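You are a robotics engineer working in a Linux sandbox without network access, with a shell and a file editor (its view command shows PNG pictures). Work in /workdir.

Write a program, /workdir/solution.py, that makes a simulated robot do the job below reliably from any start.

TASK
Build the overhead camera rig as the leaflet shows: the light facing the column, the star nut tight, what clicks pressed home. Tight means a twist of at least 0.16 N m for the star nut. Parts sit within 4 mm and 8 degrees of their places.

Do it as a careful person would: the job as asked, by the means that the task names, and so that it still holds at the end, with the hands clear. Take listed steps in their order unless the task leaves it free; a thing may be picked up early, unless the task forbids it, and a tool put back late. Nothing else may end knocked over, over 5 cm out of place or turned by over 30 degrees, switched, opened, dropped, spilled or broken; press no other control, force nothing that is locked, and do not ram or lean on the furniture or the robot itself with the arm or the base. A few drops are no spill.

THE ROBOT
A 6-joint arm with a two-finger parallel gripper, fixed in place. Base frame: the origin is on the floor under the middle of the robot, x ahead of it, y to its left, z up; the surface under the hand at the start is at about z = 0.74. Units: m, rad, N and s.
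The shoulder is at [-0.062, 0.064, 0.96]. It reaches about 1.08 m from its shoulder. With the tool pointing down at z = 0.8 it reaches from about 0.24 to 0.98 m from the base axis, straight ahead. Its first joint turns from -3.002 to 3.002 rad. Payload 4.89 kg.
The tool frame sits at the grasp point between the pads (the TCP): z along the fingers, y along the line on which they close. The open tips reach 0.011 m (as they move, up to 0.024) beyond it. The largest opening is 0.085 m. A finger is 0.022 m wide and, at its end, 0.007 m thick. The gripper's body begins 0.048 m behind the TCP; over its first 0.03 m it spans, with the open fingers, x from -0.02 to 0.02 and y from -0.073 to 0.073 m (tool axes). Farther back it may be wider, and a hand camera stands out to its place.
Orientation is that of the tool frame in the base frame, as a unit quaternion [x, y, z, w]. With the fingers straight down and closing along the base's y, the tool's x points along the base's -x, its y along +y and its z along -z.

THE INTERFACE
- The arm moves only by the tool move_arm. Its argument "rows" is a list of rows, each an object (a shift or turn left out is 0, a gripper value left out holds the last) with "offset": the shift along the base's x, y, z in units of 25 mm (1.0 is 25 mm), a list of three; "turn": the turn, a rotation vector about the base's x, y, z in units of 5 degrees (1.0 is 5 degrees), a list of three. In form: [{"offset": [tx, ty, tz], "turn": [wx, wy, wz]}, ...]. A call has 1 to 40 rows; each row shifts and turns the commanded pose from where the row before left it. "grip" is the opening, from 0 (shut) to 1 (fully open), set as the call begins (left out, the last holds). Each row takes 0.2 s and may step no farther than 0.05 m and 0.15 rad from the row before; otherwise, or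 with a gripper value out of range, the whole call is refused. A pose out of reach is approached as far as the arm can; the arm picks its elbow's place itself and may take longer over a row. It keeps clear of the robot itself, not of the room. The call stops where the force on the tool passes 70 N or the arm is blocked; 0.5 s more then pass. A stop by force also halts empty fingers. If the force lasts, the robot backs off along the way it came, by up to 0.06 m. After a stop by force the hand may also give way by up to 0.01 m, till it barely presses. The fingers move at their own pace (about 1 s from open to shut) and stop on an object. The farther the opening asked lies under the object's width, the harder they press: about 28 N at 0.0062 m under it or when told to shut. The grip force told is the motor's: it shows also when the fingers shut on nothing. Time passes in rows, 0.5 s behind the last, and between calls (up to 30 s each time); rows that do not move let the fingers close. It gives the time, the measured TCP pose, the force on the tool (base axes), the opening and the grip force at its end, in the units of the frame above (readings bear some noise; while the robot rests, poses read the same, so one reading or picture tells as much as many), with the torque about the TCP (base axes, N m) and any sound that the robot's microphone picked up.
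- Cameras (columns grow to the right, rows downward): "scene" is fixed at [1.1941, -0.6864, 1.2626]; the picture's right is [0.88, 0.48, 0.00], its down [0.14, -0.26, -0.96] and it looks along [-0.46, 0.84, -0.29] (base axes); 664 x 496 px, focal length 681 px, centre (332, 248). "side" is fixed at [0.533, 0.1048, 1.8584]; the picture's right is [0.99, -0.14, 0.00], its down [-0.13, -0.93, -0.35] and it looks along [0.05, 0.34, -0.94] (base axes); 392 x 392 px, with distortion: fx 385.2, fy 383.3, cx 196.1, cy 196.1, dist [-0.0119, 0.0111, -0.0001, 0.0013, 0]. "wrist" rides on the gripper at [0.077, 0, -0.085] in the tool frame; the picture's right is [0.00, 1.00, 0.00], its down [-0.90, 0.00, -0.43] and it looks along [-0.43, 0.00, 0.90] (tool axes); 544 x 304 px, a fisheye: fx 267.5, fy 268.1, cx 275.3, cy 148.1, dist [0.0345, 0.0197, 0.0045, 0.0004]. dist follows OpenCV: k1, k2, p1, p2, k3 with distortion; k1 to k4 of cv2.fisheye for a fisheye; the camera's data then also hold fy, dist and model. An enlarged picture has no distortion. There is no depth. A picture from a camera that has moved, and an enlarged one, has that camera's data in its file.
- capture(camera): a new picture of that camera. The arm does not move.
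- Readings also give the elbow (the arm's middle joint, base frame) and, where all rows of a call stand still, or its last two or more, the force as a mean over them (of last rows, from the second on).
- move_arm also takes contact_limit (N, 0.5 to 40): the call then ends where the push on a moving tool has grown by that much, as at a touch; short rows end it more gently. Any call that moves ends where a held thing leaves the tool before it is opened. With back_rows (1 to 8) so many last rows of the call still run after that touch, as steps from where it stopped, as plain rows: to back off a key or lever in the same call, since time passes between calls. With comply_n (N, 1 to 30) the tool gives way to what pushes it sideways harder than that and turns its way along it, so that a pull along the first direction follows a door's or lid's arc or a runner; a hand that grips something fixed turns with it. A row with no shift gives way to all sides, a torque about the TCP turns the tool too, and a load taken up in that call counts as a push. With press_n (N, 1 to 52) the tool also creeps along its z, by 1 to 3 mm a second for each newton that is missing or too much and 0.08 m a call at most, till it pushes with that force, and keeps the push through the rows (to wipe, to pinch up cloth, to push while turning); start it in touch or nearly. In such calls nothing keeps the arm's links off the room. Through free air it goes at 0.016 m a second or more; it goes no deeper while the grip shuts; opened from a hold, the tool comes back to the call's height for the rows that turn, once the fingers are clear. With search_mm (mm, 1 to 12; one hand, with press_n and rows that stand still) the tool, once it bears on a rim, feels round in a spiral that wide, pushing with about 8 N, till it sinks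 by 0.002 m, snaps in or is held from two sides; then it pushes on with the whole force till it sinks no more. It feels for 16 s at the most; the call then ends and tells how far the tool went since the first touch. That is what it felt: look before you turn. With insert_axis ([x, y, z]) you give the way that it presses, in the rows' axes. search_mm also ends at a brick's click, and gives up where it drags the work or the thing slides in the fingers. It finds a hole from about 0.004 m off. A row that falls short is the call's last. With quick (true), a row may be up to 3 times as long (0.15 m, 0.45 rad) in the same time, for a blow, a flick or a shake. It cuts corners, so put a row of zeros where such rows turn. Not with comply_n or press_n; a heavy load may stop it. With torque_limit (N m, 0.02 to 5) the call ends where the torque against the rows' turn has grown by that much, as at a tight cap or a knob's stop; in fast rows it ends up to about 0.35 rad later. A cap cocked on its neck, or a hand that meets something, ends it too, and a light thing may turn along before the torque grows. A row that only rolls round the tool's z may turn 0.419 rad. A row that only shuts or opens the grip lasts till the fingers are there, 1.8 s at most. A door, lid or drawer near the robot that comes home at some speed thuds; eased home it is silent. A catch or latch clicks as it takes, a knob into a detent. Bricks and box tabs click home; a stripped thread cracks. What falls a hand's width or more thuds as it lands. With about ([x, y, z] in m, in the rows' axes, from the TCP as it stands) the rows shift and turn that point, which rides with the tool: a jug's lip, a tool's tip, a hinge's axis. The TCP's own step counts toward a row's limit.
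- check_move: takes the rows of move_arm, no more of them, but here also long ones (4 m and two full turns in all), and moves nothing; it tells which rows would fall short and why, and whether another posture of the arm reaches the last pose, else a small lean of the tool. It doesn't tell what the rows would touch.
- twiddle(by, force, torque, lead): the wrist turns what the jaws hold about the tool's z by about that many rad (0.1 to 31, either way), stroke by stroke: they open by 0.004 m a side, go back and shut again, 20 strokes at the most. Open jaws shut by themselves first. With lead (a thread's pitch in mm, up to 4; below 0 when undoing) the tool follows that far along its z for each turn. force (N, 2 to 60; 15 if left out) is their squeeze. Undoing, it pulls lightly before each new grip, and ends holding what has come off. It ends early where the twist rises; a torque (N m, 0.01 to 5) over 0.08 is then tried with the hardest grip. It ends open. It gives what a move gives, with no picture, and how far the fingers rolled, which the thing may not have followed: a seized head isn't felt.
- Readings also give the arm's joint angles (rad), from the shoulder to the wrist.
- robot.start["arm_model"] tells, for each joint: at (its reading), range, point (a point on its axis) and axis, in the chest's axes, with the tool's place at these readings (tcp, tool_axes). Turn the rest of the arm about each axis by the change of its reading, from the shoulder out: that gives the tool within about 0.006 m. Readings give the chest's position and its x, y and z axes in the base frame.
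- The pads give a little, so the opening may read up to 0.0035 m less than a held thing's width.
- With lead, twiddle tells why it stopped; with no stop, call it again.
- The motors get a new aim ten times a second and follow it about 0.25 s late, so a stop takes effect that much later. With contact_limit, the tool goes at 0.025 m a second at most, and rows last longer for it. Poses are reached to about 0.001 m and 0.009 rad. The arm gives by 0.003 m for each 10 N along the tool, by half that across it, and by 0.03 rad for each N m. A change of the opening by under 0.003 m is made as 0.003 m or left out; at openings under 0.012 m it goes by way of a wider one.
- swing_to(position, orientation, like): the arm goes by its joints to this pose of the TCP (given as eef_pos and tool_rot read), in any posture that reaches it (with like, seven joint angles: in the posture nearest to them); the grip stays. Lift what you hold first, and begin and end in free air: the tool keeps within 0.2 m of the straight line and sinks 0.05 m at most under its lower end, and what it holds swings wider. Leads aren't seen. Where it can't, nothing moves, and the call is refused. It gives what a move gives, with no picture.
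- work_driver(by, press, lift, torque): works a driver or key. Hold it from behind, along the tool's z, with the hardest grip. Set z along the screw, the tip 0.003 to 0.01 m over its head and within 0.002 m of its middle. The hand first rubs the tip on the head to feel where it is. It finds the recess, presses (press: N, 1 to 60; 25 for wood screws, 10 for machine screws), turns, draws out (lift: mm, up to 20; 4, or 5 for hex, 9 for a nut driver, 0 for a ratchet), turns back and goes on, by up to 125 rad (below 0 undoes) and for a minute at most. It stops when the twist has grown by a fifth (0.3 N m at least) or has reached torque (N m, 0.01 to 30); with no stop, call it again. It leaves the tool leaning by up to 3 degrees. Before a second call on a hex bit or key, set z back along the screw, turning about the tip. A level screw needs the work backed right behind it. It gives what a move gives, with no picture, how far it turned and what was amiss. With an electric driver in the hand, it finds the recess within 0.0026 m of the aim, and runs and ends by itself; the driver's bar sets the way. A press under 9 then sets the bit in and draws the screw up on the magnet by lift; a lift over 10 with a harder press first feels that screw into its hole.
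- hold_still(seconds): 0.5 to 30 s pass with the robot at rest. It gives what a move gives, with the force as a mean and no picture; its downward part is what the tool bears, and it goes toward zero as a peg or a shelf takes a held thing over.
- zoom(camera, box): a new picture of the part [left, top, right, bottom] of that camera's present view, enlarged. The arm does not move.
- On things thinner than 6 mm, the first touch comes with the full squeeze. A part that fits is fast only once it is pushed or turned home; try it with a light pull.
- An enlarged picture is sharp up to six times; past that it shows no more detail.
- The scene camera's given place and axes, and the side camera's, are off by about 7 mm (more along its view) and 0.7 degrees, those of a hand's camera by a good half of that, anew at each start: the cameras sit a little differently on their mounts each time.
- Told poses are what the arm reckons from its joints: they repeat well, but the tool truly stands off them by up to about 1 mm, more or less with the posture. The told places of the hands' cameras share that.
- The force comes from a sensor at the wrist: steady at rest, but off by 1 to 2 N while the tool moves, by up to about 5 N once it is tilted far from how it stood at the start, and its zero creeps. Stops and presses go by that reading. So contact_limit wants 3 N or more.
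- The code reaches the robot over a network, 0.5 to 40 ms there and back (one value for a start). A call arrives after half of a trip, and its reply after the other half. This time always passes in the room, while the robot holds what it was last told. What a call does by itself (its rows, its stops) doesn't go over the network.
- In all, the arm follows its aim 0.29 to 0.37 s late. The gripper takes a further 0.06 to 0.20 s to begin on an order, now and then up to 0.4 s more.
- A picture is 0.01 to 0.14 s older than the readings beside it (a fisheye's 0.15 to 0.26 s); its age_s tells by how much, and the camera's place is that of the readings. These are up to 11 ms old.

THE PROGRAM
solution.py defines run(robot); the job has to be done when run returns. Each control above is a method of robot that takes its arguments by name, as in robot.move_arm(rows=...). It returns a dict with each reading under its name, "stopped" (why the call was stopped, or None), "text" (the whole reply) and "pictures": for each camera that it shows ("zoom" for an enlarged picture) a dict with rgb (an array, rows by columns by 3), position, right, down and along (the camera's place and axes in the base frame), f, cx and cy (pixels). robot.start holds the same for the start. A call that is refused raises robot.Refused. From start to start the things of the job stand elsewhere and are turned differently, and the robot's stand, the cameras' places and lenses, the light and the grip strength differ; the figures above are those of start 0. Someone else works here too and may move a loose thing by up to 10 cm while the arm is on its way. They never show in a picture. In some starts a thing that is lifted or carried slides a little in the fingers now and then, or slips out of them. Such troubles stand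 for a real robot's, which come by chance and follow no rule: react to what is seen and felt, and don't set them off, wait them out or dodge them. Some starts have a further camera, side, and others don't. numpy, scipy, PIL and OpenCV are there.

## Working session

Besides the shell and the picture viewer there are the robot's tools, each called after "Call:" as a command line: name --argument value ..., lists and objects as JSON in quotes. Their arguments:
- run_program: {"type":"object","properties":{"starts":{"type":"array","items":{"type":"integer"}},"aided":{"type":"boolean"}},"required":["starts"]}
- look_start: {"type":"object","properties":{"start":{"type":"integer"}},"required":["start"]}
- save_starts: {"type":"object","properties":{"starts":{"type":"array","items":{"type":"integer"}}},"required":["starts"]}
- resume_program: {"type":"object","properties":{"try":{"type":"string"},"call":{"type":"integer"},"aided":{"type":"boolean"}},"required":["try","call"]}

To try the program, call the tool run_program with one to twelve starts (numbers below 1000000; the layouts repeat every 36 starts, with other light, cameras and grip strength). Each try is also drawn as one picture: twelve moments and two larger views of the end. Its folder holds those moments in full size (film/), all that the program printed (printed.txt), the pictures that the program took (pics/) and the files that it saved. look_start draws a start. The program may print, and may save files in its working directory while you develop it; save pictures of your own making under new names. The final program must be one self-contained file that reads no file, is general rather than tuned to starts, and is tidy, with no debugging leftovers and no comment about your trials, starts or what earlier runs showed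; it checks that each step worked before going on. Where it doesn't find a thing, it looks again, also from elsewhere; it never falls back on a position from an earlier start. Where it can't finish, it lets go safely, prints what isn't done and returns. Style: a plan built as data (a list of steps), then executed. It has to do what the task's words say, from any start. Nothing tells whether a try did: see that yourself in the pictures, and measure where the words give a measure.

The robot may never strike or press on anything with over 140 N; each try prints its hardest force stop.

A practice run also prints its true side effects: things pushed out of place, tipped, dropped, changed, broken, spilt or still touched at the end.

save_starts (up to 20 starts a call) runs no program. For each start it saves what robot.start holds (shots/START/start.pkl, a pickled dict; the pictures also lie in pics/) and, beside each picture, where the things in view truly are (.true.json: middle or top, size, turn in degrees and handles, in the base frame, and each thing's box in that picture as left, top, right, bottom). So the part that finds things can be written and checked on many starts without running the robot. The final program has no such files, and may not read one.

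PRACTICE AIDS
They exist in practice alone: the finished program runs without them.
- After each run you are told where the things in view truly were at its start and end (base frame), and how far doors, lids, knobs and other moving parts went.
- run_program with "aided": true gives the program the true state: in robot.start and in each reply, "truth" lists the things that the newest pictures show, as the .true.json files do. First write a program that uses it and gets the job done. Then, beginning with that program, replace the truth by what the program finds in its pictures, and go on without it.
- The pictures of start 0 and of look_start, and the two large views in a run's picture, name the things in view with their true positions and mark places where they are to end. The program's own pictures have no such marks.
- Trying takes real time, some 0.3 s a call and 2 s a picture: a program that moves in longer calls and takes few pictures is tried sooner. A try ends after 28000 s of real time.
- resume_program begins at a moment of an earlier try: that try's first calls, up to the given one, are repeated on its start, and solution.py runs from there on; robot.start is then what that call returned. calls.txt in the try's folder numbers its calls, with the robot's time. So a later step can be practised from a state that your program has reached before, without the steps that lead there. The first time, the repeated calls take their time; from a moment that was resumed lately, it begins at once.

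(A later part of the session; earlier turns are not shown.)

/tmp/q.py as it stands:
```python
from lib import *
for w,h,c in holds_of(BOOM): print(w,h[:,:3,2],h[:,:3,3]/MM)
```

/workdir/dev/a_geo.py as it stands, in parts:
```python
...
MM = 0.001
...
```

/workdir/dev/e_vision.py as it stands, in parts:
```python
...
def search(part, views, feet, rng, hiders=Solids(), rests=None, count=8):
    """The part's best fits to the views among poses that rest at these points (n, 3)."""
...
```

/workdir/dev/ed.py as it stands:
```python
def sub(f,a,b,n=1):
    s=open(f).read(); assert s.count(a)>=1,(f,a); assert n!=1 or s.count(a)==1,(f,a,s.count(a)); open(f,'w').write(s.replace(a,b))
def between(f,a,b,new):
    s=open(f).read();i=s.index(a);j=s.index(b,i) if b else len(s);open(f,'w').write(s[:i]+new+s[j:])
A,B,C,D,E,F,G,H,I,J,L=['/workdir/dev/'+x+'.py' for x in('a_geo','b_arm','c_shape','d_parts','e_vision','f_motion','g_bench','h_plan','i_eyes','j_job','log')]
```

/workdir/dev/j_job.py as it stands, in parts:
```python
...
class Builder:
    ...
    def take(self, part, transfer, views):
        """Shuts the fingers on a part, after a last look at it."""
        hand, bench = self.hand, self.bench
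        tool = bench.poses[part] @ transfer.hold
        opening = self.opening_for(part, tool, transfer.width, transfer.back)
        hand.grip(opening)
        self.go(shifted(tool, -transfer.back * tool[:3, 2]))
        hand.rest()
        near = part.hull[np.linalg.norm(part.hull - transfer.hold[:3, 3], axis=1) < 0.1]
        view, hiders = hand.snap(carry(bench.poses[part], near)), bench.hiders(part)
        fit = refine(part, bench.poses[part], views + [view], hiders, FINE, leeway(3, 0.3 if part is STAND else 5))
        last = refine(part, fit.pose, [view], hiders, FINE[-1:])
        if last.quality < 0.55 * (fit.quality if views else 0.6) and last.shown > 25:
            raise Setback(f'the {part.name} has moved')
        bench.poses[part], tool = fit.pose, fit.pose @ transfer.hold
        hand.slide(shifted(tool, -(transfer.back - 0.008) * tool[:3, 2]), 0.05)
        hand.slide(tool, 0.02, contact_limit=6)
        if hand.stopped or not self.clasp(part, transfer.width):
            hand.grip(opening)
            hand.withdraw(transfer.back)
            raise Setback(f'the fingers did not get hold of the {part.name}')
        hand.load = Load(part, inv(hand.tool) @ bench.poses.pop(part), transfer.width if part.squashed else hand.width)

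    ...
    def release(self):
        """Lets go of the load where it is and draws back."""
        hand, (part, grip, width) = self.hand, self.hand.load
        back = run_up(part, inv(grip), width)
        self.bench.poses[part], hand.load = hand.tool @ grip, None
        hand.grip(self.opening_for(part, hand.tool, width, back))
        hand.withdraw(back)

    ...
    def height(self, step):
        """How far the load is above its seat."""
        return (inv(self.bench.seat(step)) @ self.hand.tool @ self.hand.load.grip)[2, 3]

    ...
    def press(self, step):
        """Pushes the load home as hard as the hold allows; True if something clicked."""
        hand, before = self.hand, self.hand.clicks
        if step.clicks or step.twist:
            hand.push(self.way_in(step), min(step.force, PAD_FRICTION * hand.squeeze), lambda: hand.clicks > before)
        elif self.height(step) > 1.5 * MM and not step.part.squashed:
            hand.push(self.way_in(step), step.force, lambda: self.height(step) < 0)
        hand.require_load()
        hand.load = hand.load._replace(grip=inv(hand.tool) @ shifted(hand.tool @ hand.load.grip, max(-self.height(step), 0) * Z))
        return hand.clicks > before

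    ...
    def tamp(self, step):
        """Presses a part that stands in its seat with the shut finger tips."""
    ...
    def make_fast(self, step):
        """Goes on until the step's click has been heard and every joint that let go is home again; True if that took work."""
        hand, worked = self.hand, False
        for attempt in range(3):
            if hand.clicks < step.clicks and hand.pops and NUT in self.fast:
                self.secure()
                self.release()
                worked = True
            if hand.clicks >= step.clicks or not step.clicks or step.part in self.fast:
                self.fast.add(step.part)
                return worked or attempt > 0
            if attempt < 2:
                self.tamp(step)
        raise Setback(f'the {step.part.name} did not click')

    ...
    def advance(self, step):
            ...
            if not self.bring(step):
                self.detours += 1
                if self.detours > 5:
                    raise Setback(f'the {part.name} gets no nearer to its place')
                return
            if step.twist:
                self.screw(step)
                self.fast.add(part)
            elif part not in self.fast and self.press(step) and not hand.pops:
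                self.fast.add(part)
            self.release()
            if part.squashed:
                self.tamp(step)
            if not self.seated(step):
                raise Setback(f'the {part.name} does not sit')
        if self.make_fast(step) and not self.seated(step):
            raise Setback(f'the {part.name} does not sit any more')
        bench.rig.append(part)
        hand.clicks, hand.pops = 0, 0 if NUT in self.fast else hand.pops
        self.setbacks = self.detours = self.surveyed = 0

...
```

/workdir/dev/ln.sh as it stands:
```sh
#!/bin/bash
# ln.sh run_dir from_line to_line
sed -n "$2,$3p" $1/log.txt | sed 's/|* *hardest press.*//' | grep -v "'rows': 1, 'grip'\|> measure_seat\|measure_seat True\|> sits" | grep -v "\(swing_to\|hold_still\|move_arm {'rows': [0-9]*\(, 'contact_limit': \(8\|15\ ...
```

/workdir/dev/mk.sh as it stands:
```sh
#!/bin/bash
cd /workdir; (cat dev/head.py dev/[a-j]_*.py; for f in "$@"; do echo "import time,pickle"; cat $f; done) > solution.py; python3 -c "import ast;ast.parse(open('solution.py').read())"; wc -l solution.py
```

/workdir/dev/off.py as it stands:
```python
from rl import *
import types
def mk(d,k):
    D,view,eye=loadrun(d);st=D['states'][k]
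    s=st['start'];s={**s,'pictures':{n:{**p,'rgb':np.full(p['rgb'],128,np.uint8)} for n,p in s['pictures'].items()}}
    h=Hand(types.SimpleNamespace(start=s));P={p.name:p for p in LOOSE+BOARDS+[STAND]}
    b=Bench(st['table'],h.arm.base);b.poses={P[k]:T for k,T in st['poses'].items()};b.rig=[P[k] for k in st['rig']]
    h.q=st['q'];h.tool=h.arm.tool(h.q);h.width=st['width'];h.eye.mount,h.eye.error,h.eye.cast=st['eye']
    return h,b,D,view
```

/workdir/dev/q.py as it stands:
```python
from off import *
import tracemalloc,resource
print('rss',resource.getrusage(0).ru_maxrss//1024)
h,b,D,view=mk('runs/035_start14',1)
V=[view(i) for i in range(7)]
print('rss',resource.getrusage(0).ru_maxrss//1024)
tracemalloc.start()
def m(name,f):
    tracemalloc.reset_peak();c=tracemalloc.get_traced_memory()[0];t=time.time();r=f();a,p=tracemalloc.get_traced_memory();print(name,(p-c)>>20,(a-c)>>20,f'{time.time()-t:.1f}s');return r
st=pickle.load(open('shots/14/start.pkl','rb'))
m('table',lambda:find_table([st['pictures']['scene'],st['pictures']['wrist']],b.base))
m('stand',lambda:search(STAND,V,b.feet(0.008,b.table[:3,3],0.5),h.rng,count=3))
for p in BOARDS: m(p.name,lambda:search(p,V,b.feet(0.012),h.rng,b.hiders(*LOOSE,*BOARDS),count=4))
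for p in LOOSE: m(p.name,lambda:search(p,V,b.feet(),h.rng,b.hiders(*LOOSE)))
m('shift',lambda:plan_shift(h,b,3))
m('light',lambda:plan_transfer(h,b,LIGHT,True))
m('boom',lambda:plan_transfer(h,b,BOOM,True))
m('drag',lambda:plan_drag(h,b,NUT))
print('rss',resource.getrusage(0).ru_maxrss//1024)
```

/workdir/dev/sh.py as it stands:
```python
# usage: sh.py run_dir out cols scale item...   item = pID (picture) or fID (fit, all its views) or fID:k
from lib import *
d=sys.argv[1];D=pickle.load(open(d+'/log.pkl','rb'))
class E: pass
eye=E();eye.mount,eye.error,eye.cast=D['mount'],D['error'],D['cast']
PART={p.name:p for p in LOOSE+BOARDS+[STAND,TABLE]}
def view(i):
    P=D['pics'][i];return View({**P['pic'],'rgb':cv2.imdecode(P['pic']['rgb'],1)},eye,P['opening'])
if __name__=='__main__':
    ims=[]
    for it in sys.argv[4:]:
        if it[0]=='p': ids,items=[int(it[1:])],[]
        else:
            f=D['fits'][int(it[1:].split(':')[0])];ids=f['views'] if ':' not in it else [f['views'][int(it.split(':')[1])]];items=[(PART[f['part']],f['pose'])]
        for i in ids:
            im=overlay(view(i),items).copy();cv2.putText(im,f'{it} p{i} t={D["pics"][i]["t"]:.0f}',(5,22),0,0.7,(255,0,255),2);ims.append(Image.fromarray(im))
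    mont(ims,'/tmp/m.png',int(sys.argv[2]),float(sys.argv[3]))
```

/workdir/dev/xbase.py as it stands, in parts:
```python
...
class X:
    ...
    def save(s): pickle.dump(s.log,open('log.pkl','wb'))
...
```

```bash
cd /workdir; python3 - <<'E'
import glob,re,collections
R=collections.defaultdict(list)
for f in glob.glob('runs/03[345]_*/log.txt'):
    L=open(f).read().split('\n')
    for i,l in enumerate(L):
        m=re.search(r'> take (\w+)',l)
        if m:
            fits=[x for x in L[i+1:i+8] if '  fit ' in x][:2]
            if len(fits)==2:
                q=[re.search(r'q=([\d.]+) n=(\d+)',x).groups() for x in fits]
                R[m[1]].append((float(q[1][0]),float(q[0][0]),int(q[1][1])))
for k,v in R.items(): print(k,len(v),sorted(v)[:5])
E
n=$(grep -n "Setback in lower" runs/035_start2/log.txt | head -1 | cut -d: -f1); W=170 dev/ln.sh runs/035_start2 $((n-22)) $((n+1)); echo;  n=$(grep -n "Setback in adv" runs/035_start14/log.txt | head -1 | cut -d: -f1); W=170 dev/ln.sh runs/035_start14 $((n-24)) $((n+1))
```

```text
light 75 [(0.56, 0.76, 132), (0.56, 0.78, 93), (0.58, 0.77, 131), (0.65, 0.78, 127), (0.65, 0.78, 137)]
black 26 [(0.5, 0.67, 156), (0.61, 0.71, 118), (0.64, 0.69, 164), (0.66, 0.67, 153), (0.66, 0.7, 153)]
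silver 21 [(0.53, 0.56, 158), (0.53, 0.56, 166), (0.53, 0.59, 166), (0.55, 0.58, 158), (0.55, 0.61, 158)]
boom 23 [(0.5, 0.58, 217), (0.52, 0.56, 218), (0.6, 0.59, 148), (0.6, 0.61, 148), (0.61, 0.64, 185)]
star 42 [(0.0, 0.45, 196), (0.38, 0.7, 196), (0.48, 0.59, 195), (0.56, 0.68, 196), (0.61, 0.71, 195)]
counterweight 23 [(0.64, 0.74, 140), (0.65, 0.7, 155), (0.65, 0.71, 137), (0.66, 0.71, 166), (0.67, 0.7, 172)]
camera 29 [(0.5, 0.58, 205), (0.51, 0.6, 208), (0.59, 0.66, 120), (0.59, 0.71, 217), (0.59, 0.71, 217)]
battery 24 [(0.75, 0.81, 184), (0.75, 0.82, 99), (0.76, 0.81, 99), (0.77, 0.83, 111), (0.78, 0.81, 114)]
microphone 33 [(0.08, 0.24, 186), (0.1, 0.27, 157), (0.12, 0.25, 182), (0.33, 0.43, 85), (0.36, 0.44, 77)]
windscreen 27 [(0.44, 0.48, 136), (0.45, 0.5, 76), (0.45, 0.52, 138), (0.46, 0.51, 135), (0.46, 0.52, 76)]
stand 50 [(0.23, 0.23, 176), (0.58, 0.58, 144), (0.59, 0.59, 145), (0.6, 0.59, 147), (0.61, 0.61, 146)]
1322.1 load 0.5 N moved [-0.48 -1.07 0.36] [14.94 -0.22 0.64]
1322.1 > line_up windscreen #619
1335.8 fit 121 windscreen [109] q=0.42 n=89 moved [0 0 -0.] [0 -0 0.] at [497.12 492.49 1021.64] tilt 1.7
1335.8 load -3.6 N moved [-0.1 0.04 -0.45] [-0.13 -0.12 0.09]
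1335.8 fit 122 microphone [109] q=0.79 n=104 moved [0.7 -1.74 -1.4] [0.13 -0.04 -0.] at [497.44 491.62 960.46] tilt 1.5
1337.7 > lower windscreen #625
1340.4 #626 {11,cl: 4} [487.7 485.4 1006.7] F [-1.6 -2.6 4.5] w 0.0312 5.1 STOP10 
1341.6 fit 123 windscreen [110] q=0.42 n=82 moved [0 -0 -0.] [0 -0 -0.] at [498.85 490.88 1007.98] tilt 1.6
1341.6 load -4.3 N moved [-0.04 -0.13 0.19] [0.07 -0.25 -0.03]
1343.9 #629 {5,cl: 5} [487.8 485.3 1006.2] F [-2.1 -2 5.1] w 0.0312 4.6 STOP5 
1345.1 fit 124 windscreen [111] q=0.41 n=82 moved [0 -0 -0.] [0 -0 -0.] at [498.57 490.4 1007.42] tilt 1.4
1345.1 load -4.8 N moved [0.15 -0.16 -0.53] [-0 -0.47 0.02]
1347.4 #632 {4,cl: 6} [487.8 485.2 1005.2] F [-2.4 -1.6 3.8] w 0.0312 4.4 STOP4 
1348.7 fit 125 windscreen [112] q=0.41 n=83 moved [0 0 -0.] [0 -0 -0.] at [498.36 490.53 1007.37] tilt 1.7
1348.7 load -3.9 N moved [-0.74 0.24 -0.12] [-0.1 -0.81 0.09]
1351 #635 {4,cl: 7} [487.9 484.8 1004.6] F [-1.3 -2.7 10.6] w 0.0312 4.6 
1353.2 #636 {9,cl: 7} [487.7 485.2 993.2] F [-2.7 -2.2 5.5] w 0.0312 4.1 stopped in row 6: the held thing left the tool 
1354.3 fit 126 windscreen [113] q=0.40 n=70 moved [0 0 -0.] [0 -0 -0.] at [497.54 489.88 1003.69] tilt 6.3
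1354.3 load -4.5 N moved [-8.55 -0.11 -0.93] [0.12 -4.77 0.11]
1356.4 ! Setback in lower the windscreen did not find its way in
1356.4 ! Setback in advance the windscreen did not find its way in

1176.5 load 0.1 N moved [3.22 0.21 -2.31] [0.73 -14.72 0.05]
1178.5 #554 {3,cl: 5} [569.9 518.7 1016.1] F [-0.6 -0.2 3.3] w 0.0323 3.2 
1180.4 #555 {9,cl: 5} [569.7 519 1010.1] F [-1 0.8 -1.] w 0.032 3.1 STOP6 
1181.6 fit 97 windscreen [92] q=0.33 n=78 moved [0 -0 0.] [0 0 -0.] at [568.16 521.9 1002.82] tilt 15.5
1181.6 load 1.4 N moved [0.72 -0.38 -2.69] [-0.62 -2.64 0.11]
1181.6 height 11.8 0 0
1181.6 > press windscreen #557
1181.6 height 11.8 0 0
1185.4 > tamp windscreen #559
1194.5 #563 {15,cl: 4} [566.3 527.1 1045.9] F [-0.3 0.1 1.3] w 0 34.1 STOP15 
1196.2 #564 {4,press_n: 6.0} [566 526.9 1044.4] F [0.3 -0.3 4.] w 0 34.1 
1198.8 #565 {8,press_n: 1.0} [566.1 527.1 1044.] F [-0.1 -0.1 1.7] w 0 34.2 
1214.8 follow boom True [0.21 0.16 -0.75]
1214.8 fit 98 microphone [93,94] q=0.48 n=106 moved [-0 0 0.] [-0 -0 0.] at [569.54 518.48 960.38] tilt 1.8
1214.8 follow microphone True [0.76 -0.59 -1.44]
1214.8 fit 99 windscreen [93,94] q=0.18 n=334 moved [-0.85 -0.91 -3.22] [1.19 -0.78 0.44] at [569.43 517.01 987.14] tilt 2.3
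1214.8 sits False [1.03 9.26 12.19 0.72]
1214.8 ! Setback in advance the windscreen does not sit
1214.8 = state 10 call 573
```

```bash
cd /workdir; n=$(grep -n "Setback in adv" runs/035_start14/log.txt | head -1 | cut -d: -f1); W=170 dev/ln.sh runs/035_start14 $((n-44)) $((n-24)); n=$(grep -n "Setback in lower" runs/035_start2/log.txt | head -1 | cut -d: -f1); W=170 dev/ln.sh runs/035_start2 $((n-36)) $((n-22)); python3 dev/sh.py runs/035_start14 4 0.55 p89 p90 p91 p92; cp /tmp/m.png /tmp/m1.png;  python3 dev/sh.py runs/035_start2 4 0.55 f121 f122 f125 f126; python3 -c "
from PIL import Image;a,b=Image.open('/tmp/m1.png'),Image.open('/tmp/m.png');c=Image.new('RGB',(a.width,a.height+b.height));c.paste(a);c.paste(b,(0,a.height));c.save('/tmp/m.png')"
```

```text
1145.3 fit 91 windscreen [86,87,88] q=0.51 n=411 moved [-0.25 0.8 -0.32] [0.11 -0.08 0.27] at [826.96 369.86 767.49] tilt 0.2
1145.3 fit 92 windscreen [88] q=0.46 n=135 moved [-0.03 0.16 0.09] [0.43 -0.02 0.16] at [826.93 370.02 767.58] tilt 0.5
1157 fit 93 windscreen [89] q=0.36 n=87 moved [0 -0 0.] [0 0 0.] at [826.82 368.6 791.57] tilt 0.2
1157 load 0.9 N moved [-1.11 0.08 0.32] [-0.2 0.1 28.58]
1157 > line_up windscreen #541
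1168.2 fit 94 windscreen [90] q=0.39 n=87 moved [0 -0 0.] [0 -0 0.] at [570.07 516.65 1021.69] tilt 1.2
1168.2 load -0.3 N moved [0.23 -0.06 0.07] [-0.31 -0.17 0.02]
1168.2 fit 95 microphone [90] q=0.54 n=85 moved [-0.12 0.92 0.11] [0.02 -0.05 0.] at [568.78 519.08 961.82] tilt 1.6
1170.9 > lower windscreen #549
1173.8 #550 {10,cl: 4} [570.2 518.6 1018.6] F [0 -0.5 2.2] w 0.0323 4 
1175.3 #551 {8,cl: 4} [569.6 519 1016.5] F [-1 1 -0.1] w 0.032 3.1 STOP4 
1176.5 fit 96 windscreen [91] q=0.33 n=79 moved [0 -0 0.] [0 0 0.] at [568.54 521.36 1006.38] tilt 13.0
1176.5 load 0.1 N moved [3.22 0.21 -2.31] [0.73 -14.72 0.05]
1279.5 > locate windscreen #597
1295.4 fit 116 windscreen [105,106] q=0.73 n=316 moved [0.69 0.32 1.4] [1.1 1.66 -0.63] at [822.38 67.13 758.63] tilt 90.9
1295.4 fit 117 windscreen [105,106] q=0.66 n=317 moved [0.06 -0.08 0.17] [2.34 -0.33 0.09] at [822.44 67.06 758.8] tilt 90.8
1295.4 transfer windscreen 2.14 w 0.036000000000000004 z [-0.26 -0.97 -0.] at [3.3 12.33 19.] stop None
1295.4 > take windscreen #605
1308.5 fit 118 windscreen [105,106,107] q=0.67 n=485 moved [-0.77 -0.62 -0.16] [-0.97 0.01 0.05] at [821.66 66.44 758.64] tilt 90.7
1308.5 fit 119 windscreen [107] q=0.63 n=167 moved [-0.23 -0.03 0.41] [-0.17 -0.07 -0.02] at [821.44 66.41 759.05] tilt 90.6
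1322.1 fit 120 windscreen [108] q=0.44 n=98 moved [-0 -0 -0.] [-0 -0 -0.] at [821.71 65.32 783.24] tilt 90.5
1322.1 load 0.5 N moved [-0.48 -1.07 0.36] [14.94 -0.22 0.64]
```

View /tmp/m.png

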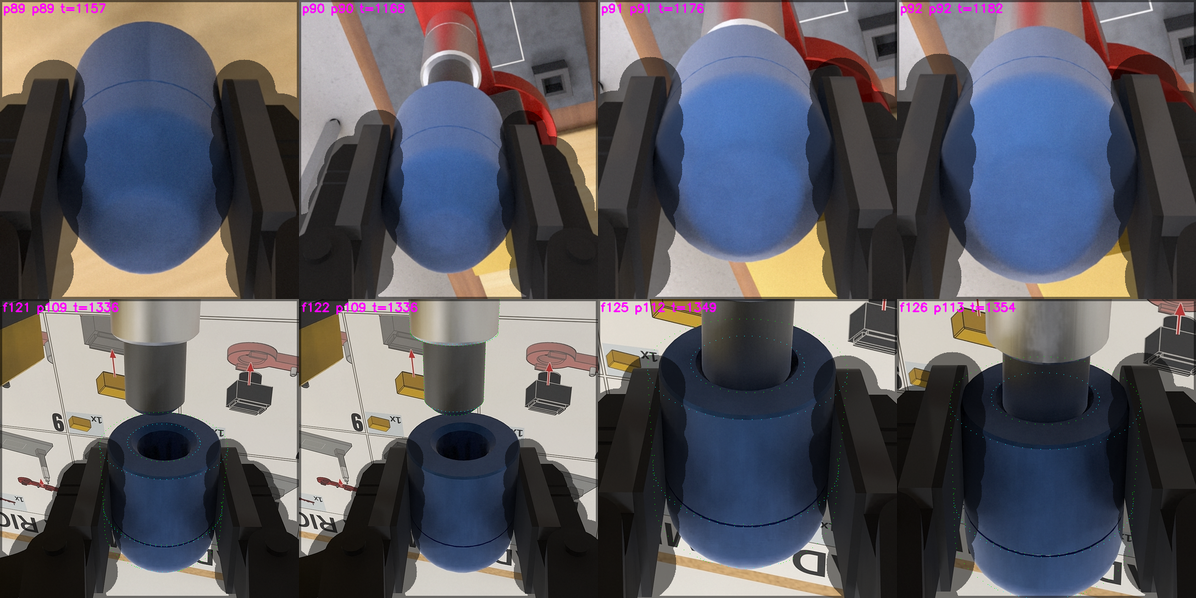

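```bash
cd /workdir/dev; python3 - <<'E'
from ed import *
sub(J,'''        if last.quality < 0.55 * (fit.quality if views else 0.6) and last.shown > 25:''','''        if last.quality < 0.3 - 0.02 * self.setbacks and last.shown > 25:''')
sub(J,'''        elif self.height(step) > 1.5 * MM and not step.part.squashed:''','''        elif self.height(step) > 1.5 * MM:''')
sub(J,'''            elif part not in self.fast and self.press(step) and not hand.pops:
                self.fast.add(part)
            self.release()
            if part.squashed:
                self.tamp(step)
''','''            elif part not in self.fast and not part.squashed and self.press(step) and not hand.pops:
                self.fast.add(part)
            self.release()
            if part.squashed and hand.clicks < 1:
                self.tamp(step)
''')
sub(J,'''            if hand.clicks >= step.clicks or not step.clicks or step.part in self.fast:
''','''            pressed_in_vain = step.part.squashed and attempt == 2 and self.setbacks > 2
            if hand.clicks >= step.clicks or not step.clicks or step.part in self.fast or pressed_in_vain:
''')
E
sed -n '/def make_fast/,/def review/p' j_job.py; cd ..; n=$(grep -n "Setback in set_down" runs/035_start5/log.txt | head -1 | cut -d: -f1); W=170 dev/ln.sh runs/035_start5 $((n-12)) $((n+14))
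```

```text
    def make_fast(self, step):
        """Goes on until the step's click has been heard and every joint that let go is home again; True if that took work."""
        hand, worked = self.hand, False
        for attempt in range(3):
            if hand.clicks < step.clicks and hand.pops and NUT in self.fast:
                self.secure()
                self.release()
                worked = True
            pressed_in_vain = step.part.squashed and attempt == 2 and self.setbacks > 2
            if hand.clicks >= step.clicks or not step.clicks or step.part in self.fast or pressed_in_vain:
                self.fast.add(step.part)
                return worked or attempt > 0
            if attempt < 2:
                self.tamp(step)
        raise Setback(f'the {step.part.name} did not click')

    def seated(self, step):
        return self.scout.sits(step, self.scout.view_seat(step), step.clicks and step.part in self.fast)

    def advance(self, step):
        """Takes the step's part one move nearer to its seat; adds it to the rig once it is seen to sit."""
        hand, bench, scout, part = self.hand, self.bench, self.scout, step.part
        if not scout.measure_seat(step):
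            if step.onto is not STAND:
                bench.rig = [member for member in bench.rig if member not in bench.built_on(step.onto)]
            raise Setback(f'the {step.onto.name} is not in its place')
        self.make_room()
        self.think_ahead()
        placed = bench.at_seat(part) and (part in self.fast or not (step.clicks or step.twist))
        if not (placed and self.seated(step)):
            if not self.bring(step):
                self.detours += 1
                if self.detours > 5:
                    raise Setback(f'the {part.name} gets no nearer to its place')
                return
            if step.twist:
                self.screw(step)
                self.fast.add(part)
            elif part not in self.fast and not part.squashed and self.press(step) and not hand.pops:
                self.fast.add(part)
            self.release()
            if part.squashed and hand.clicks < 1:
                self.tamp(step)
            if not self.seated(step):
                raise Setback(f'the {part.name} does not sit')
        if self.make_fast(step) and not self.seated(step):
            raise Setback(f'the {part.name} does not sit any more')
        bench.rig.append(part)
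        hand.clicks, hand.pops = 0, 0 if NUT in self.fast else hand.pops
        self.setbacks = self.detours = self.surveyed = 0

    def review(self):
1403.5 fit 131 light [119,120,121] q=0.78 n=547 moved [-0.28 -0.34 0.01] [0.06 0.22 0.05] at [916.48 243.33 758.22] tilt 89.8
1403.5 fit 132 light [121] q=0.65 n=137 moved [-0.47 0.13 0.2] [0.03 0.21 -0.01] at [916 243.46 758.42] tilt 90.0
1413.3 fit 133 light [122] q=0.57 n=109 moved [0 0 -0.] [-0 0 0.] at [916.69 244.63 783.37] tilt 89.8
1413.3 load 0.8 N moved [0.4 0.55 0.12] [-0.06 -0.13 -0.11]
1413.3 > set_down #663
1416.2 ! Setback in set_down there is no free way
1416.2 ! Setback in advance there is no free way
1416.2 = state 13 call 664
1447.2 > set_down #665
1486 fit 134 light [123] q=0.75 n=108 moved [0 0 0.] [0 -0 -0.] at [449.89 535.91 816.61] tilt 179.7
1486 load 3.3 N moved [0.27 0.25 -0.08] [-0.14 0.09 0.07]
1492.2 #673 {15,cl: 3} [449.4 522.6 780.5] F [-0.6 1.9 -2.1] w 0.0562 25.8 STOP12 
1495.4 > advance light #675
1511.7 fit 135 stand [124,125] q=0.39 n=393 moved [0 0 0.] [-0 0 -0.] at [602.15 397.08 762.6] tilt 0.2
```

```bash
cd /workdir; dev/mk.sh dev/log.py; sed -i 's/^m(.drag.*//; s/^m(.boom.,.*//' dev/q.py; python3 dev/q.py | tr '\n' ';'; cat > dev/hs.py <<'E'
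import sys,re,glob
for d in sys.argv[1:]:
    try: L=open(d+'/log.txt').read().split('\n')
    except: continue
    out=[];cur='';adv=''
    for i,l in enumerate(L):
        m=re.search(r'> advance (\w+)',l)
        if m and m[1][:3]!=adv: adv=m[1][:3];out.append('|'+adv)
        m=re.search(r'> sits (\w+)',l)
        if m: cur=m[1][:3]
        m=re.search(r'  sits (\w+) \[(.*)\]',l)
        if m and (cur in('bla','sil','bat','mic','lig','win') or m[1]=='False'): out.append(f'{"" if cur==adv else cur}{"=" if m[1]=="True" else "X"}{float(m[2].split()[1]):.1f}')
        m=re.search(r'> (tamp|secure|drag|set_down|look_around|free_early) ?(\w*)',l)
        if m: out.append({'tamp':'T','secure':'S','drag':'D','set_down':'v','look_around':'L','free_early':'E'}[m[1]])
        if 'Setback in advance' in l: out.append('!')
        for h in re.findall(r'heard: (.*)',l):
            f=re.search(r'F \[(.*?)\]',l);out.append('+'.join(w[0] for w in re.findall('snap|pop|click|thud|crack',h))+(f'{float(f[1].split()[2]):.0f}' if f else ''))
    print(d[5:],' '.join(out))
E
```

```text
2395 solution.py
rss 90;rss 155;table 53 0 0.5s;stand 97 59 2.8s;column board 19 0 1.7s;camera board 20 0 2.0s;boom 34 0 13.3s;windscreen 6 0 1.2s;battery 11 0 1.0s;light 26 0 4.9s;camera 18 0 2.5s;black column 23 0 2.1s;counterweight 20 0 2.0s;microphone 21 0 2.4s;star nut 17 0 1.7s;silver column 22 0 2.5s;shift 21 0 3.6s;light 28 0 19.9s;rss 279;
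```

Call:
run_program --starts '[12,4,11,8,2,17,18,19]'

```text
start 12: the program ran to its end; ended at 1892 s after 964 calls; force stops 0; side effects: none; picture: runs/036_start12/film.png
truly, at the start (base frame, m): slate stand middle [0.351, -0.512, 0.762], turned -130.0 degrees; red boom middle [0.476, -0.205, 0.775], turned -135.0 degrees; counterweight middle [0.693, -0.308, 0.754], turned -3.0 degrees; small camera middle [0.122, -0.618, 0.779], turned 87.0 degrees; black column middle [0.624, -0.283, 0.806], turned -135.0 degrees; silver column middle [0.554, -0.354, 0.798], turned -135.0 degrees; star nut middle [0.633, -0.394, 0.75], turned 59.0 degrees; battery pack middle [0.016, -0.669, 0.759], turned 26.0 degrees; microphone middle [0.139, -0.835, 0.759], turned 67.0 degrees; foam windscreen middle [0.025, -0.81, 0.768], turned 148.0 degrees; video light middle [0.107, -0.772, 0.758], turned 158.0 degrees; column board middle [0.533, -0.262, 0.748], turned -135.0 degrees; gas cartridge middle [0.618, 0.184, 0.774], turned -135.0 degrees; cartridge rest middle [0.621, 0.181, 0.748], turned -135.0 degrees
truly, at the end (base frame, m): slate stand middle [0.293, -0.444, 0.762], turned -115.0 degrees; red boom middle [0.319, -0.389, 0.945], turned -113.0 degrees; counterweight middle [0.358, -0.299, 0.948], turned -38.0 degrees; small camera middle [0.286, -0.468, 0.937], turned 66.0 degrees; black column middle [0.333, -0.358, 0.816], turned 157.0 degrees; silver column middle [0.333, -0.358, 0.904], turned 157.0 degrees; star nut middle [0.333, -0.358, 0.949], turned -47.0 degrees; battery pack middle [0.285, -0.469, 0.975], turned 66.0 degrees; microphone middle [0.31, -0.411, 0.961], turned 93.0 degrees; foam windscreen middle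 [0.31, -0.412, 0.992], turned -178.0 degrees; video light middle [0.304, -0.553, 0.801], turned -114.0 degrees; leaflet middle [0.432, -0.593, 1.05], turned -135.0 degrees; camera board middle [0.097, -0.735, 0.748], turned -136.0 degrees
there is no free way
there is no free way
the camera has left the fingers
cpu 231

start 4: the program ran to its end; ended at 1454 s after 775 calls; force stops 0; side effects: none; picture: runs/036_start4/film.png
truly, at the start (base frame, m): slate stand middle [0.635, 0.394, 0.762], turned -48.0 degrees; red boom middle [0.359, 0.518, 0.775], turned -46.0 degrees; counterweight middle [0.364, 0.674, 0.762], turned 142.0 degrees; small camera middle [0.905, 0.255, 0.771], turned 138.0 degrees; black column middle [0.441, 0.664, 0.806], turned -46.0 degrees; silver column middle [0.51, 0.592, 0.798], turned -46.0 degrees; star nut middle [0.427, 0.563, 0.758], turned -177.0 degrees; battery pack middle [0.656, 0.091, 0.756], turned -173.0 degrees; microphone middle [0.493, 0.328, 0.751], turned 71.0 degrees; foam windscreen middle [0.798, 0.048, 0.768], turned 19.0 degrees; video light middle [0.833, 0.128, 0.758], turned 125.0 degrees; column board middle [0.417, 0.573, 0.748], turned -46.0 degrees; leaflet middle [0.699, 0.467, 1.05], turned -45.0 degrees
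truly, at the end (base frame, m): slate stand middle [0.597, 0.358, 0.762], turned -44.0 degrees; red boom middle [0.553, 0.401, 0.945], turned -43.0 degrees; counterweight middle [0.481, 0.468, 0.948], turned 119.0 degrees; small camera middle [0.615, 0.342, 0.937], turned 137.0 degrees; black column middle [0.528, 0.424, 0.816], turned -133.0 degrees; silver column middle [0.528, 0.424, 0.904], turned -43.0 degrees; star nut middle [0.529, 0.424, 0.949], turned -156.0 degrees; battery pack middle [0.616, 0.341, 0.975], turned 137.0 degrees; microphone middle [0.571, 0.384, 0.961], turned -45.0 degrees; foam windscreen middle [0.571, 0.384, 0.992], turned 47.0 degrees; video light middle [0.703, 0.331, 0.801], turned -44.0 degrees; leaflet middle [0.699, 0.467, 1.05], turned -45.0 degrees; column board middle [0.417, 0.573, 0.748], turned -46.0 degrees
cpu 149

start 11: the program ran to its end; ended at 1607 s after 842 calls; force stops 0; side effects: none; picture: runs/036_start11/film.png
truly, at the start (base frame, m): slate stand middle [0.598, 0.477, 0.762], turned -53.0 degrees; red boom middle [0.269, 0.605, 0.775], turned -33.0 degrees; counterweight middle [0.277, 0.756, 0.762], turned -93.0 degrees; small camera middle [0.519, 0.332, 0.771], turned 23.0 degrees; black column middle [0.372, 0.771, 0.806], turned -45.0 degrees; silver column middle [0.443, 0.7, 0.798], turned -45.0 degrees; star nut middle [0.397, 0.471, 0.75], turned 163.0 degrees; battery pack middle [0.844, 0.132, 0.756], turned -14.0 degrees; microphone middle [0.876, 0.359, 0.751], turned 145.0 degrees; foam windscreen middle [0.785, 0.083, 0.765], turned 121.0 degrees; video light middle [0.59, 0.242, 0.759], turned 133.0 degrees; leaflet middle [0.664, 0.573, 1.05], turned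 -45.0 degrees
truly, at the end (base frame, m): slate stand middle [0.593, 0.466, 0.762], turned -56.0 degrees; red boom middle [0.56, 0.517, 0.945], turned -55.0 degrees; counterweight middle [0.503, 0.6, 0.948], turned -65.0 degrees; small camera middle [0.609, 0.447, 0.937], turned -55.0 degrees; black column middle [0.54, 0.545, 0.816], turned -55.0 degrees; silver column middle [0.54, 0.545, 0.904], turned -54.0 degrees; star nut middle [0.54, 0.545, 0.949], turned 73.0 degrees; battery pack middle [0.609, 0.446, 0.974], turned -55.0 degrees; microphone middle [0.574, 0.498, 0.961], turned -116.0 degrees; foam windscreen middle [0.574, 0.497, 0.992], turned 160.0 degrees; video light middle [0.691, 0.418, 0.801], turned -57.0 degrees; leaflet middle [0.664, 0.573, 1.05], turned -45.0 degrees; camera board middle [0.759, 0.241, 0.748], turned -47.0 degrees
the counterweight has left the fingers
cpu 189

start 8: the program ran to its end; ended at 1719 s after 864 calls; force stops 0; side effects: none; picture: runs/036_start8/film.png
truly, at the start (base frame, m): slate stand middle [0.431, 0.426, 0.762], turned 140.0 degrees; red boom middle [0.236, 0.645, 0.775], turned -46.0 degrees; counterweight middle [0.217, 0.818, 0.759], turned -45.0 degrees; small camera middle [0.748, 0.338, 0.779], turned 104.0 degrees; black column middle [0.318, 0.791, 0.806], turned -46.0 degrees; silver column middle [0.387, 0.719, 0.798], turned -46.0 degrees; star nut middle [0.47, 0.587, 0.75], turned 85.0 degrees; battery pack middle [0.62, 0.449, 0.751], turned -58.0 degrees; microphone middle [0.701, 0.269, 0.759], turned 68.0 degrees; foam windscreen middle [0.647, 0.257, 0.768], turned -51.0 degrees; video light middle [0.815, 0.248, 0.758], turned 75.0 degrees;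 gas cartridge middle [-0.184, 0.759, 0.774], turned -45.0 degrees; cartridge rest middle [-0.181, 0.762, 0.748], turned -45.0 degrees; gas knob middle [-0.301, 0.643, 0.75], turned -45.0 degrees; column board middle [0.295, 0.7, 0.748], turned -46.0 degrees
truly, at the end (base frame, m): slate stand middle [0.432, 0.426, 0.762], turned 139.0 degrees; red boom middle [0.478, 0.387, 0.945], turned 139.0 degrees; counterweight middle [0.553, 0.322, 0.948], turned -35.0 degrees; small camera middle [0.413, 0.443, 0.937], turned 140.0 degrees; black column middle [0.504, 0.364, 0.816], turned -131.0 degrees; silver column middle [0.504, 0.365, 0.904], turned -131.0 degrees; star nut middle [0.504, 0.365, 0.949], turned 26.0 degrees; battery pack middle [0.412, 0.443, 0.974], turned -40.0 degrees; microphone middle [0.46, 0.402, 0.961], turned -101.0 degrees; foam windscreen middle [0.459, 0.403, 0.992], turned -5.0 degrees; video light middle [0.324, 0.447, 0.801], turned 139.0 degrees; leaflet middle [0.593, 0.573, 1.05], turned -45.0 degrees; column board middle [0.295, 0.7, 0.748], turned -46.0 degrees
the battery has moved
cpu 159

start 2: the program ran to its end; ended at 1396 s after 738 calls; force stops 0; side effects: none; picture: runs/036_start2/film.png
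truly, at the start (base frame, m): slate stand middle [0.536, 0.476, 0.762], turned -40.0 degrees; red boom middle [0.197, 0.728, 0.775], turned 151.0 degrees; counterweight middle [0.389, 0.745, 0.762], turned 13.0 degrees; small camera middle [0.631, 0.178, 0.779], turned -34.0 degrees; black column middle [0.339, 0.758, 0.806], turned -45.0 degrees; silver column middle [0.409, 0.687, 0.798], turned -45.0 degrees; star nut middle [0.314, 0.825, 0.758], turned -30.0 degrees; battery pack middle [0.691, 0.255, 0.759], turned -43.0 degrees; microphone middle [0.481, 0.29, 0.751], turned -62.0 degrees; foam windscreen middle [0.824, 0.067, 0.758], turned -97.0 degrees; video light middle [0.861, 0.22, 0.759], turned 44.0 degrees; leaflet middle [0.628, 0.538, 1.05], turned -45.0 degrees; column board middle [0.317, 0.666, 0.748], turned -45.0 degrees; camera board middle [0.717, 0.198, 0.748], turned -46.0 degrees
truly, at the end (base frame, m): slate stand middle [0.525, 0.468, 0.762], turned -45.0 degrees; red boom middle [0.482, 0.511, 0.945], turned -44.0 degrees; counterweight middle [0.411, 0.579, 0.948], turned -3.0 degrees; small camera middle [0.544, 0.452, 0.937], turned 135.0 degrees; black column middle [0.458, 0.535, 0.816], turned -133.0 degrees; silver column middle [0.458, 0.535, 0.904], turned -43.0 degrees; star nut middle [0.458, 0.535, 0.949], turned -36.0 degrees; battery pack middle [0.545, 0.451, 0.974], turned -45.0 degrees; microphone middle [0.5, 0.494, 0.961], turned -137.0 degrees; foam windscreen middle [0.5, 0.494, 0.992], turned -62.0 degrees; video light middle [0.631, 0.441, 0.801], turned -45.0 degrees; column board middle [0.317, 0.666, 0.748], turned -45.0 degrees; gas cartridge middle [-0.148, 0.724, 0.774], turned -45.0 degrees
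cpu 156

start 17: the program ran to its end; ended at 1304 s after 714 calls; force stops 0; side effects: none; picture: runs/036_start17/film.png
truly, at the start (base frame, m): slate stand middle [0.319, -0.482, 0.762], turned 99.0 degrees; red boom middle [0.484, -0.176, 0.775], turned -116.0 degrees; counterweight middle [0.688, -0.323, 0.754], turned 29.0 degrees; small camera middle [0.17, -0.839, 0.771], turned -61.0 degrees; black column middle [0.627, -0.276, 0.806], turned -137.0 degrees; silver column middle [0.554, -0.344, 0.798], turned -137.0 degrees; star nut middle [0.582, -0.238, 0.758], turned 146.0 degrees; battery pack middle [0.084, -0.648, 0.759], turned 12.0 degrees; microphone middle [0.153, -0.783, 0.759], turned -3.0 degrees; foam windscreen middle [0.004, -0.688, 0.768], turned -80.0 degrees; video light middle [0.084, -0.859, 0.758], turned -76.0 degrees; camera board middle [0.105, -0.69, 0.748], turned -135.0 degrees; leaflet middle [0.432, -0.593, 1.05], turned -135.0 degrees
truly, at the end (base frame, m): slate stand middle [0.305, -0.466, 0.762], turned 97.0 degrees; red boom middle [0.314, -0.526, 0.945], turned 94.0 degrees; counterweight middle [0.321, -0.624, 0.948], turned 13.0 degrees; small camera middle [0.307, -0.441, 0.937], turned -85.0 degrees; black column middle [0.316, -0.56, 0.816], turned -175.0 degrees; silver column middle [0.316, -0.56, 0.904], turned -175.0 degrees; star nut middle [0.316, -0.56, 0.949], turned -138.0 degrees; battery pack middle [0.307, -0.44, 0.975], turned 95.0 degrees; microphone middle [0.312, -0.502, 0.961], turned -62.0 degrees; foam windscreen middle [0.312, -0.501, 0.992], turned -44.0 degrees; video light middle [0.238, -0.378, 0.801], turned 97.0 degrees; leaflet middle [0.432,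 -0.593, 1.05], turned -135.0 degrees; column board middle [0.536, -0.251, 0.748], turned -137.0 degrees
cpu 130

start 18: the program ran to its end; ended at 1307 s after 684 calls; force stops 0; side effects: none; picture: runs/036_start18/film.png
truly, at the start (base frame, m): slate stand middle [0.566, 0.517, 0.762], turned 25.0 degrees; red boom middle [0.272, 0.656, 0.775], turned -42.0 degrees; counterweight middle [0.382, 0.888, 0.759], turned -159.0 degrees; small camera middle [0.896, 0.142, 0.762], turned 37.0 degrees; black column middle [0.39, 0.801, 0.806], turned -45.0 degrees; silver column middle [0.46, 0.73, 0.798], turned -45.0 degrees; star nut middle [0.367, 0.73, 0.758], turned -30.0 degrees; battery pack middle [0.748, 0.404, 0.759], turned -175.0 degrees; microphone middle [0.922, 0.306, 0.759], turned 54.0 degrees; foam windscreen middle [0.925, 0.208, 0.76], turned 39.0 degrees; video light middle [0.82, 0.371, 0.79], turned 27.0 degrees; column board middle [0.368, 0.709, 0.748], turned -45.0 degrees; gas cartridge middle [-0.078, 0.795, 0.774], turned -45.0 degrees; cartridge rest middle [-0.075, 0.798, 0.748], turned -45.0 degrees
truly, at the end (base frame, m): slate stand middle [0.518, 0.469, 0.762], turned 26.0 degrees; red boom middle [0.463, 0.439, 0.944], turned 25.0 degrees; counterweight middle [0.373, 0.397, 0.947], turned 146.0 degrees; small camera middle [0.54, 0.474, 0.937], turned 26.0 degrees; black column middle [0.432, 0.427, 0.815], turned -65.0 degrees; silver column middle [0.432, 0.425, 0.903], turned -65.0 degrees; star nut middle [0.432, 0.425, 0.948], turned -25.0 degrees; battery pack middle [0.541, 0.474, 0.975], turned -154.0 degrees; microphone middle [0.485, 0.448, 0.961], turned -68.0 degrees; foam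 windscreen middle [0.485, 0.448, 0.992], turned 61.0 degrees; video light middle [0.58, 0.558, 0.803], turned 25.0 degrees; leaflet middle [0.699, 0.609, 1.05], turned -45.0 degrees
cpu 155

start 19: the program ran to its end; ended at 1824 s after 897 calls; force stops 0; side effects: none; picture: runs/036_start19/film.png
truly, at the start (base frame, m): slate stand middle [0.586, 0.418, 0.762], turned -42.0 degrees; red boom middle [0.201, 0.638, 0.775], turned -79.0 degrees; counterweight middle [0.398, 0.535, 0.762], turned 55.0 degrees; small camera middle [0.756, 0.037, 0.779], turned 8.0 degrees; black column middle [0.357, 0.693, 0.806], turned -45.0 degrees; silver column middle [0.428, 0.622, 0.798], turned -45.0 degrees; star nut middle [0.471, 0.333, 0.75], turned -130.0 degrees; battery pack middle [0.658, 0.117, 0.759], turned -173.0 degrees; microphone middle [0.883, 0.139, 0.759], turned -66.0 degrees; foam windscreen middle [0.738, 0.243, 0.768], turned -85.0 degrees; video light middle [0.919, 0.228, 0.752], turned 39.0 degrees; column board middle [0.336, 0.601, 0.748], turned -45.0 degrees; leaflet middle [0.664, 0.503, 1.05], turned -45.0 degrees
truly, at the end (base frame, m): slate stand middle [0.538, 0.373, 0.762], turned -32.0 degrees; red boom middle [0.487, 0.405, 0.945], turned -31.0 degrees; counterweight middle [0.402, 0.457, 0.948], turned 112.0 degrees; small camera middle [0.56, 0.361, 0.937], turned -32.0 degrees; black column middle [0.457, 0.423, 0.816], turned -31.0 degrees; silver column middle [0.457, 0.423, 0.904], turned -31.0 degrees; star nut middle [0.457, 0.423, 0.949], turned -83.0 degrees; battery pack middle [0.561, 0.36, 0.974], turned 148.0 degrees; microphone middle [0.507, 0.393, 0.961], turned -151.0 degrees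; foam windscreen middle [0.508, 0.393, 0.992], turned -51.0 degrees; video light middle [0.648, 0.371, 0.8], turned -31.0 degrees; camera board middle [0.766, 0.164, 0.748], turned -51.0 degrees; lemon oil bottle middle [0.909, -0.199, 0.806], turned -45.0 degrees; chilli oil bottle middle [0.969, -0.139, 0.806], turned -45.0 degrees; dome nut middle [0.849, -0.259, 0.758], turned -45.0 degrees
there is no way to see the stand
there is no way to see the stand
there is no way to see the stand
cpu 410
```

```bash
cd /workdir; python3 dev/hs.py runs/036_*; n=$(grep -n "> advance light" runs/036_start18/log.txt | tail -1 | cut -d: -f1); W=170 dev/ln.sh runs/036_start18 $((n+12)) $((n+60))
```

```text
036_start11 |bla s16 =0.8 |sil L s16 =0.5 |boo |sta p-0 S s16 p-1 S s18 |cou t-1 ! L L |cam |bat s18 =0.3 |mic v s17 =0.9 |win T s-0 =0.3 |lig s9 =0.4 bat=0.6 win=-0.6
036_start12 |bla E D s16 =0.8 |sil E D E v s17 =0.1 |boo |sta v ! v v p-2 s-1 p-1 S s15 |cou |cam ! L |bat s+p18 s22 =0.5 |mic v s21 =0.4 |win s-1 =0.3 |lig v v s-1 =0.7 bat=0.4 win=0.4
036_start17 |bla s17 =1.1 |sil s14 =0.3 |boo |sta p-0 s-0 p-0 S s11 p-0 S s14 |cou |cam |bat p7 s11 s+p13 s21 =0.5 |mic s16 =0.7 |win s-1 =0.1 |lig v v s15 =0.5 bat=0.4 win=-0.2
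036_start18 |bla s14 =0.9 |sil s18 =0.3 |boo |sta p-0 s-1 p-1 S s19 |cou |cam v |bat p15 s+s17 =0.8 |mic s19 =0.5 |win T s-1 =0.5 |lig v s17 =1.6 bat=0.7 win=0.2
036_start19 |bla E v E v E v s16 =1.4 |sil s14 =0.0 |boo |sta p-0 s-1 p-1 S T s13 |cou |cam |bat s18 =0.6 |mic s20 =0.8 |win T s-0 =0.0 |lig v ! ! ! L s17 =0.3 bat=-0.1 win=-0.2
036_start2 |bla s15 =1.0 |sil s20 =-0.3 |boo |sta v p0 s-0 p0 S s12 |cou |cam |bat s+p21 s25 =-0.2 |mic s20 =1.1 |win T s0 =0.1 |lig v s8 =1.2 bat=0.9 win=0.2
036_start4 |bla v v s18 =0.8 |sil s17 =-2.2 |boo |sta p1 s0 p1 S s22 |cou |cam |bat p14 s18 s21 =0.4 |mic s17 =2.6 |win T s1 =-2.1 |lig v s14 =1.1 bat=0.5 win=0.3
036_start8 |bla E v E v =1.9 T s19 =0.9 |sil =1.4 T s16 =0.0 |boo |sta p0 s0 p0 S s15 p0 S T s13 |cou |cam |bat ! v =1.2 T s19 =0.2 |mic s12 =1.6 |win T s0 =-0.3 |lig v s8 =0.6 bat=0.8 win=0.1
1214.1 fit 122 light [115,116,117] q=0.81 n=376 moved [-1.19 0.55 -0.12] [-0.01 -0.03 0.01] at [659.34 293.89 791.16] tilt 0.3
1214.1 fit 123 light [117] q=0.78 n=110 moved [-0.19 0.2 0.25] [0.07 0.05 -0.01] at [659.15 294.09 791.42] tilt 0.2
1222.2 fit 124 light [118] q=0.68 n=71 moved [-0 -0 -0.] [-0 0 0.] at [660.19 293.73 815.87] tilt 1.1
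1222.2 load 1 N moved [-0.38 -0.57 0.51] [-0.09 -0.8 -0.22]
1222.2 > line_up light #642
1235.8 fit 125 light [119] q=0.74 n=70 moved [-0 0 0.] [-0 0 0.] at [580.48 558.97 827.78] tilt 0.5
1235.8 load 0.4 N moved [0.38 0.06 -0.52] [0.11 0.06 -0.05]
1235.8 fit 126 stand [119] q=0.66 n=148 moved [-0.78 -0.03 -0.56] [0.14 0.12 -0.16] at [517.57 468.45 761.78] tilt 0.5
1237 > lower light #650
1239.5 #651 {11,cl: 4} [577.9 562.4 850.1] F [-2.4 2.4 1.6] w 0.02 26.6 STOP10 
1241.1 #652 {5,cl: 5} [577.7 562.1 849.9] F [-1.4 0.6 1.] w 0.02 26.9 STOP5 
1244.5 #653 {4,press_n: 9.0,search_mm: 4} [578.7 562.5 841.5] F [-1.3 0.3 0.9] w 0.02 27 stopped in row 4: it sank and bears again,or is held from two sides the tool went
1246 #654 {4,press_n: 1.0} [578.7 562.4 841.7] F [-1.1 -0.6 -0.5] w 0.02 26.4 
1247.3 #655 {4,cl: 6} [578.6 562.5 841.6] F [-0.9 -0.2 0.1] w 0.02 26.9 STOP4 
1247.3 height 5.2 0 0
1247.3 > press light #655
1248.8 #656 {4,press_n: 6.0} [578.7 562.6 841.4] F [-2 -1 5.8] w 0.02 26.5 
1250.2 #657 {4,press_n: 10.0} [578.7 562.7 841.1] F [-2.6 -1.4 9.4] w 0.02 26.5 
1251.7 #658 {4,press_n: 14.0} [578.7 562.6 840.3] F [-3.2 -2 13.1] w 0.02 27.3 
1253.1 #659 {4,press_n: 18.0} [578.6 563 836.4] F [-4.1 -2.2 16.8] w 0.02 27.8 heard: snap
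1255.4 #660 {8,press_n: 1.0} [578.6 562.8 836.9] F [-1.3 -0.1 0.4] w 0.02 27 
1255.4 height 0.5 1 0
1284.7 fit 127 stand [120,121] q=0.53 n=300 moved [-0 -0 0.] [0 -0 0.] at [517.86 469.21 762.56] tilt 0.3
1284.7 follow stand True [0.3 0.76 0.78]
1284.7 fit 128 light [120,121] q=0.86 n=217 moved [0.72 -1.89 1.61] [1.79 0.44 -0.19] at [580.45 557.73 803.29] tilt 2.1
1284.7 light vote 0
1284.7 sits True [0.68 1.64 1.84 0.2]
1284.7 = state 13 call 673
1284.7 > review #673
1302.4 fit 129 boom [122,123,124] q=0.50 n=303 moved [0 -0 -0.] [0 0 -0.] at [463.77 439.5 943.87] tilt 2.0
1302.4 follow boom True [1.21 1.74 0.46]
1302.4 fit 130 counterweight [122,123,124] q=0.63 n=526 moved [-0.14 -1.05 0.37] [-0.66 -0.36 1.99] at [372.83 396.6 946.59] tilt 1.3
1302.4 sits True [1.21 0.39 0.78 0.]
1302.4 follow boom True [0.1 -0.08 0.15]
1302.4 fit 131 camera [122,123,124] q=0.46 n=308 moved [-0 0 0.] [-0 -0 0.] at [540.73 475.31 937.18] tilt 1.4
```

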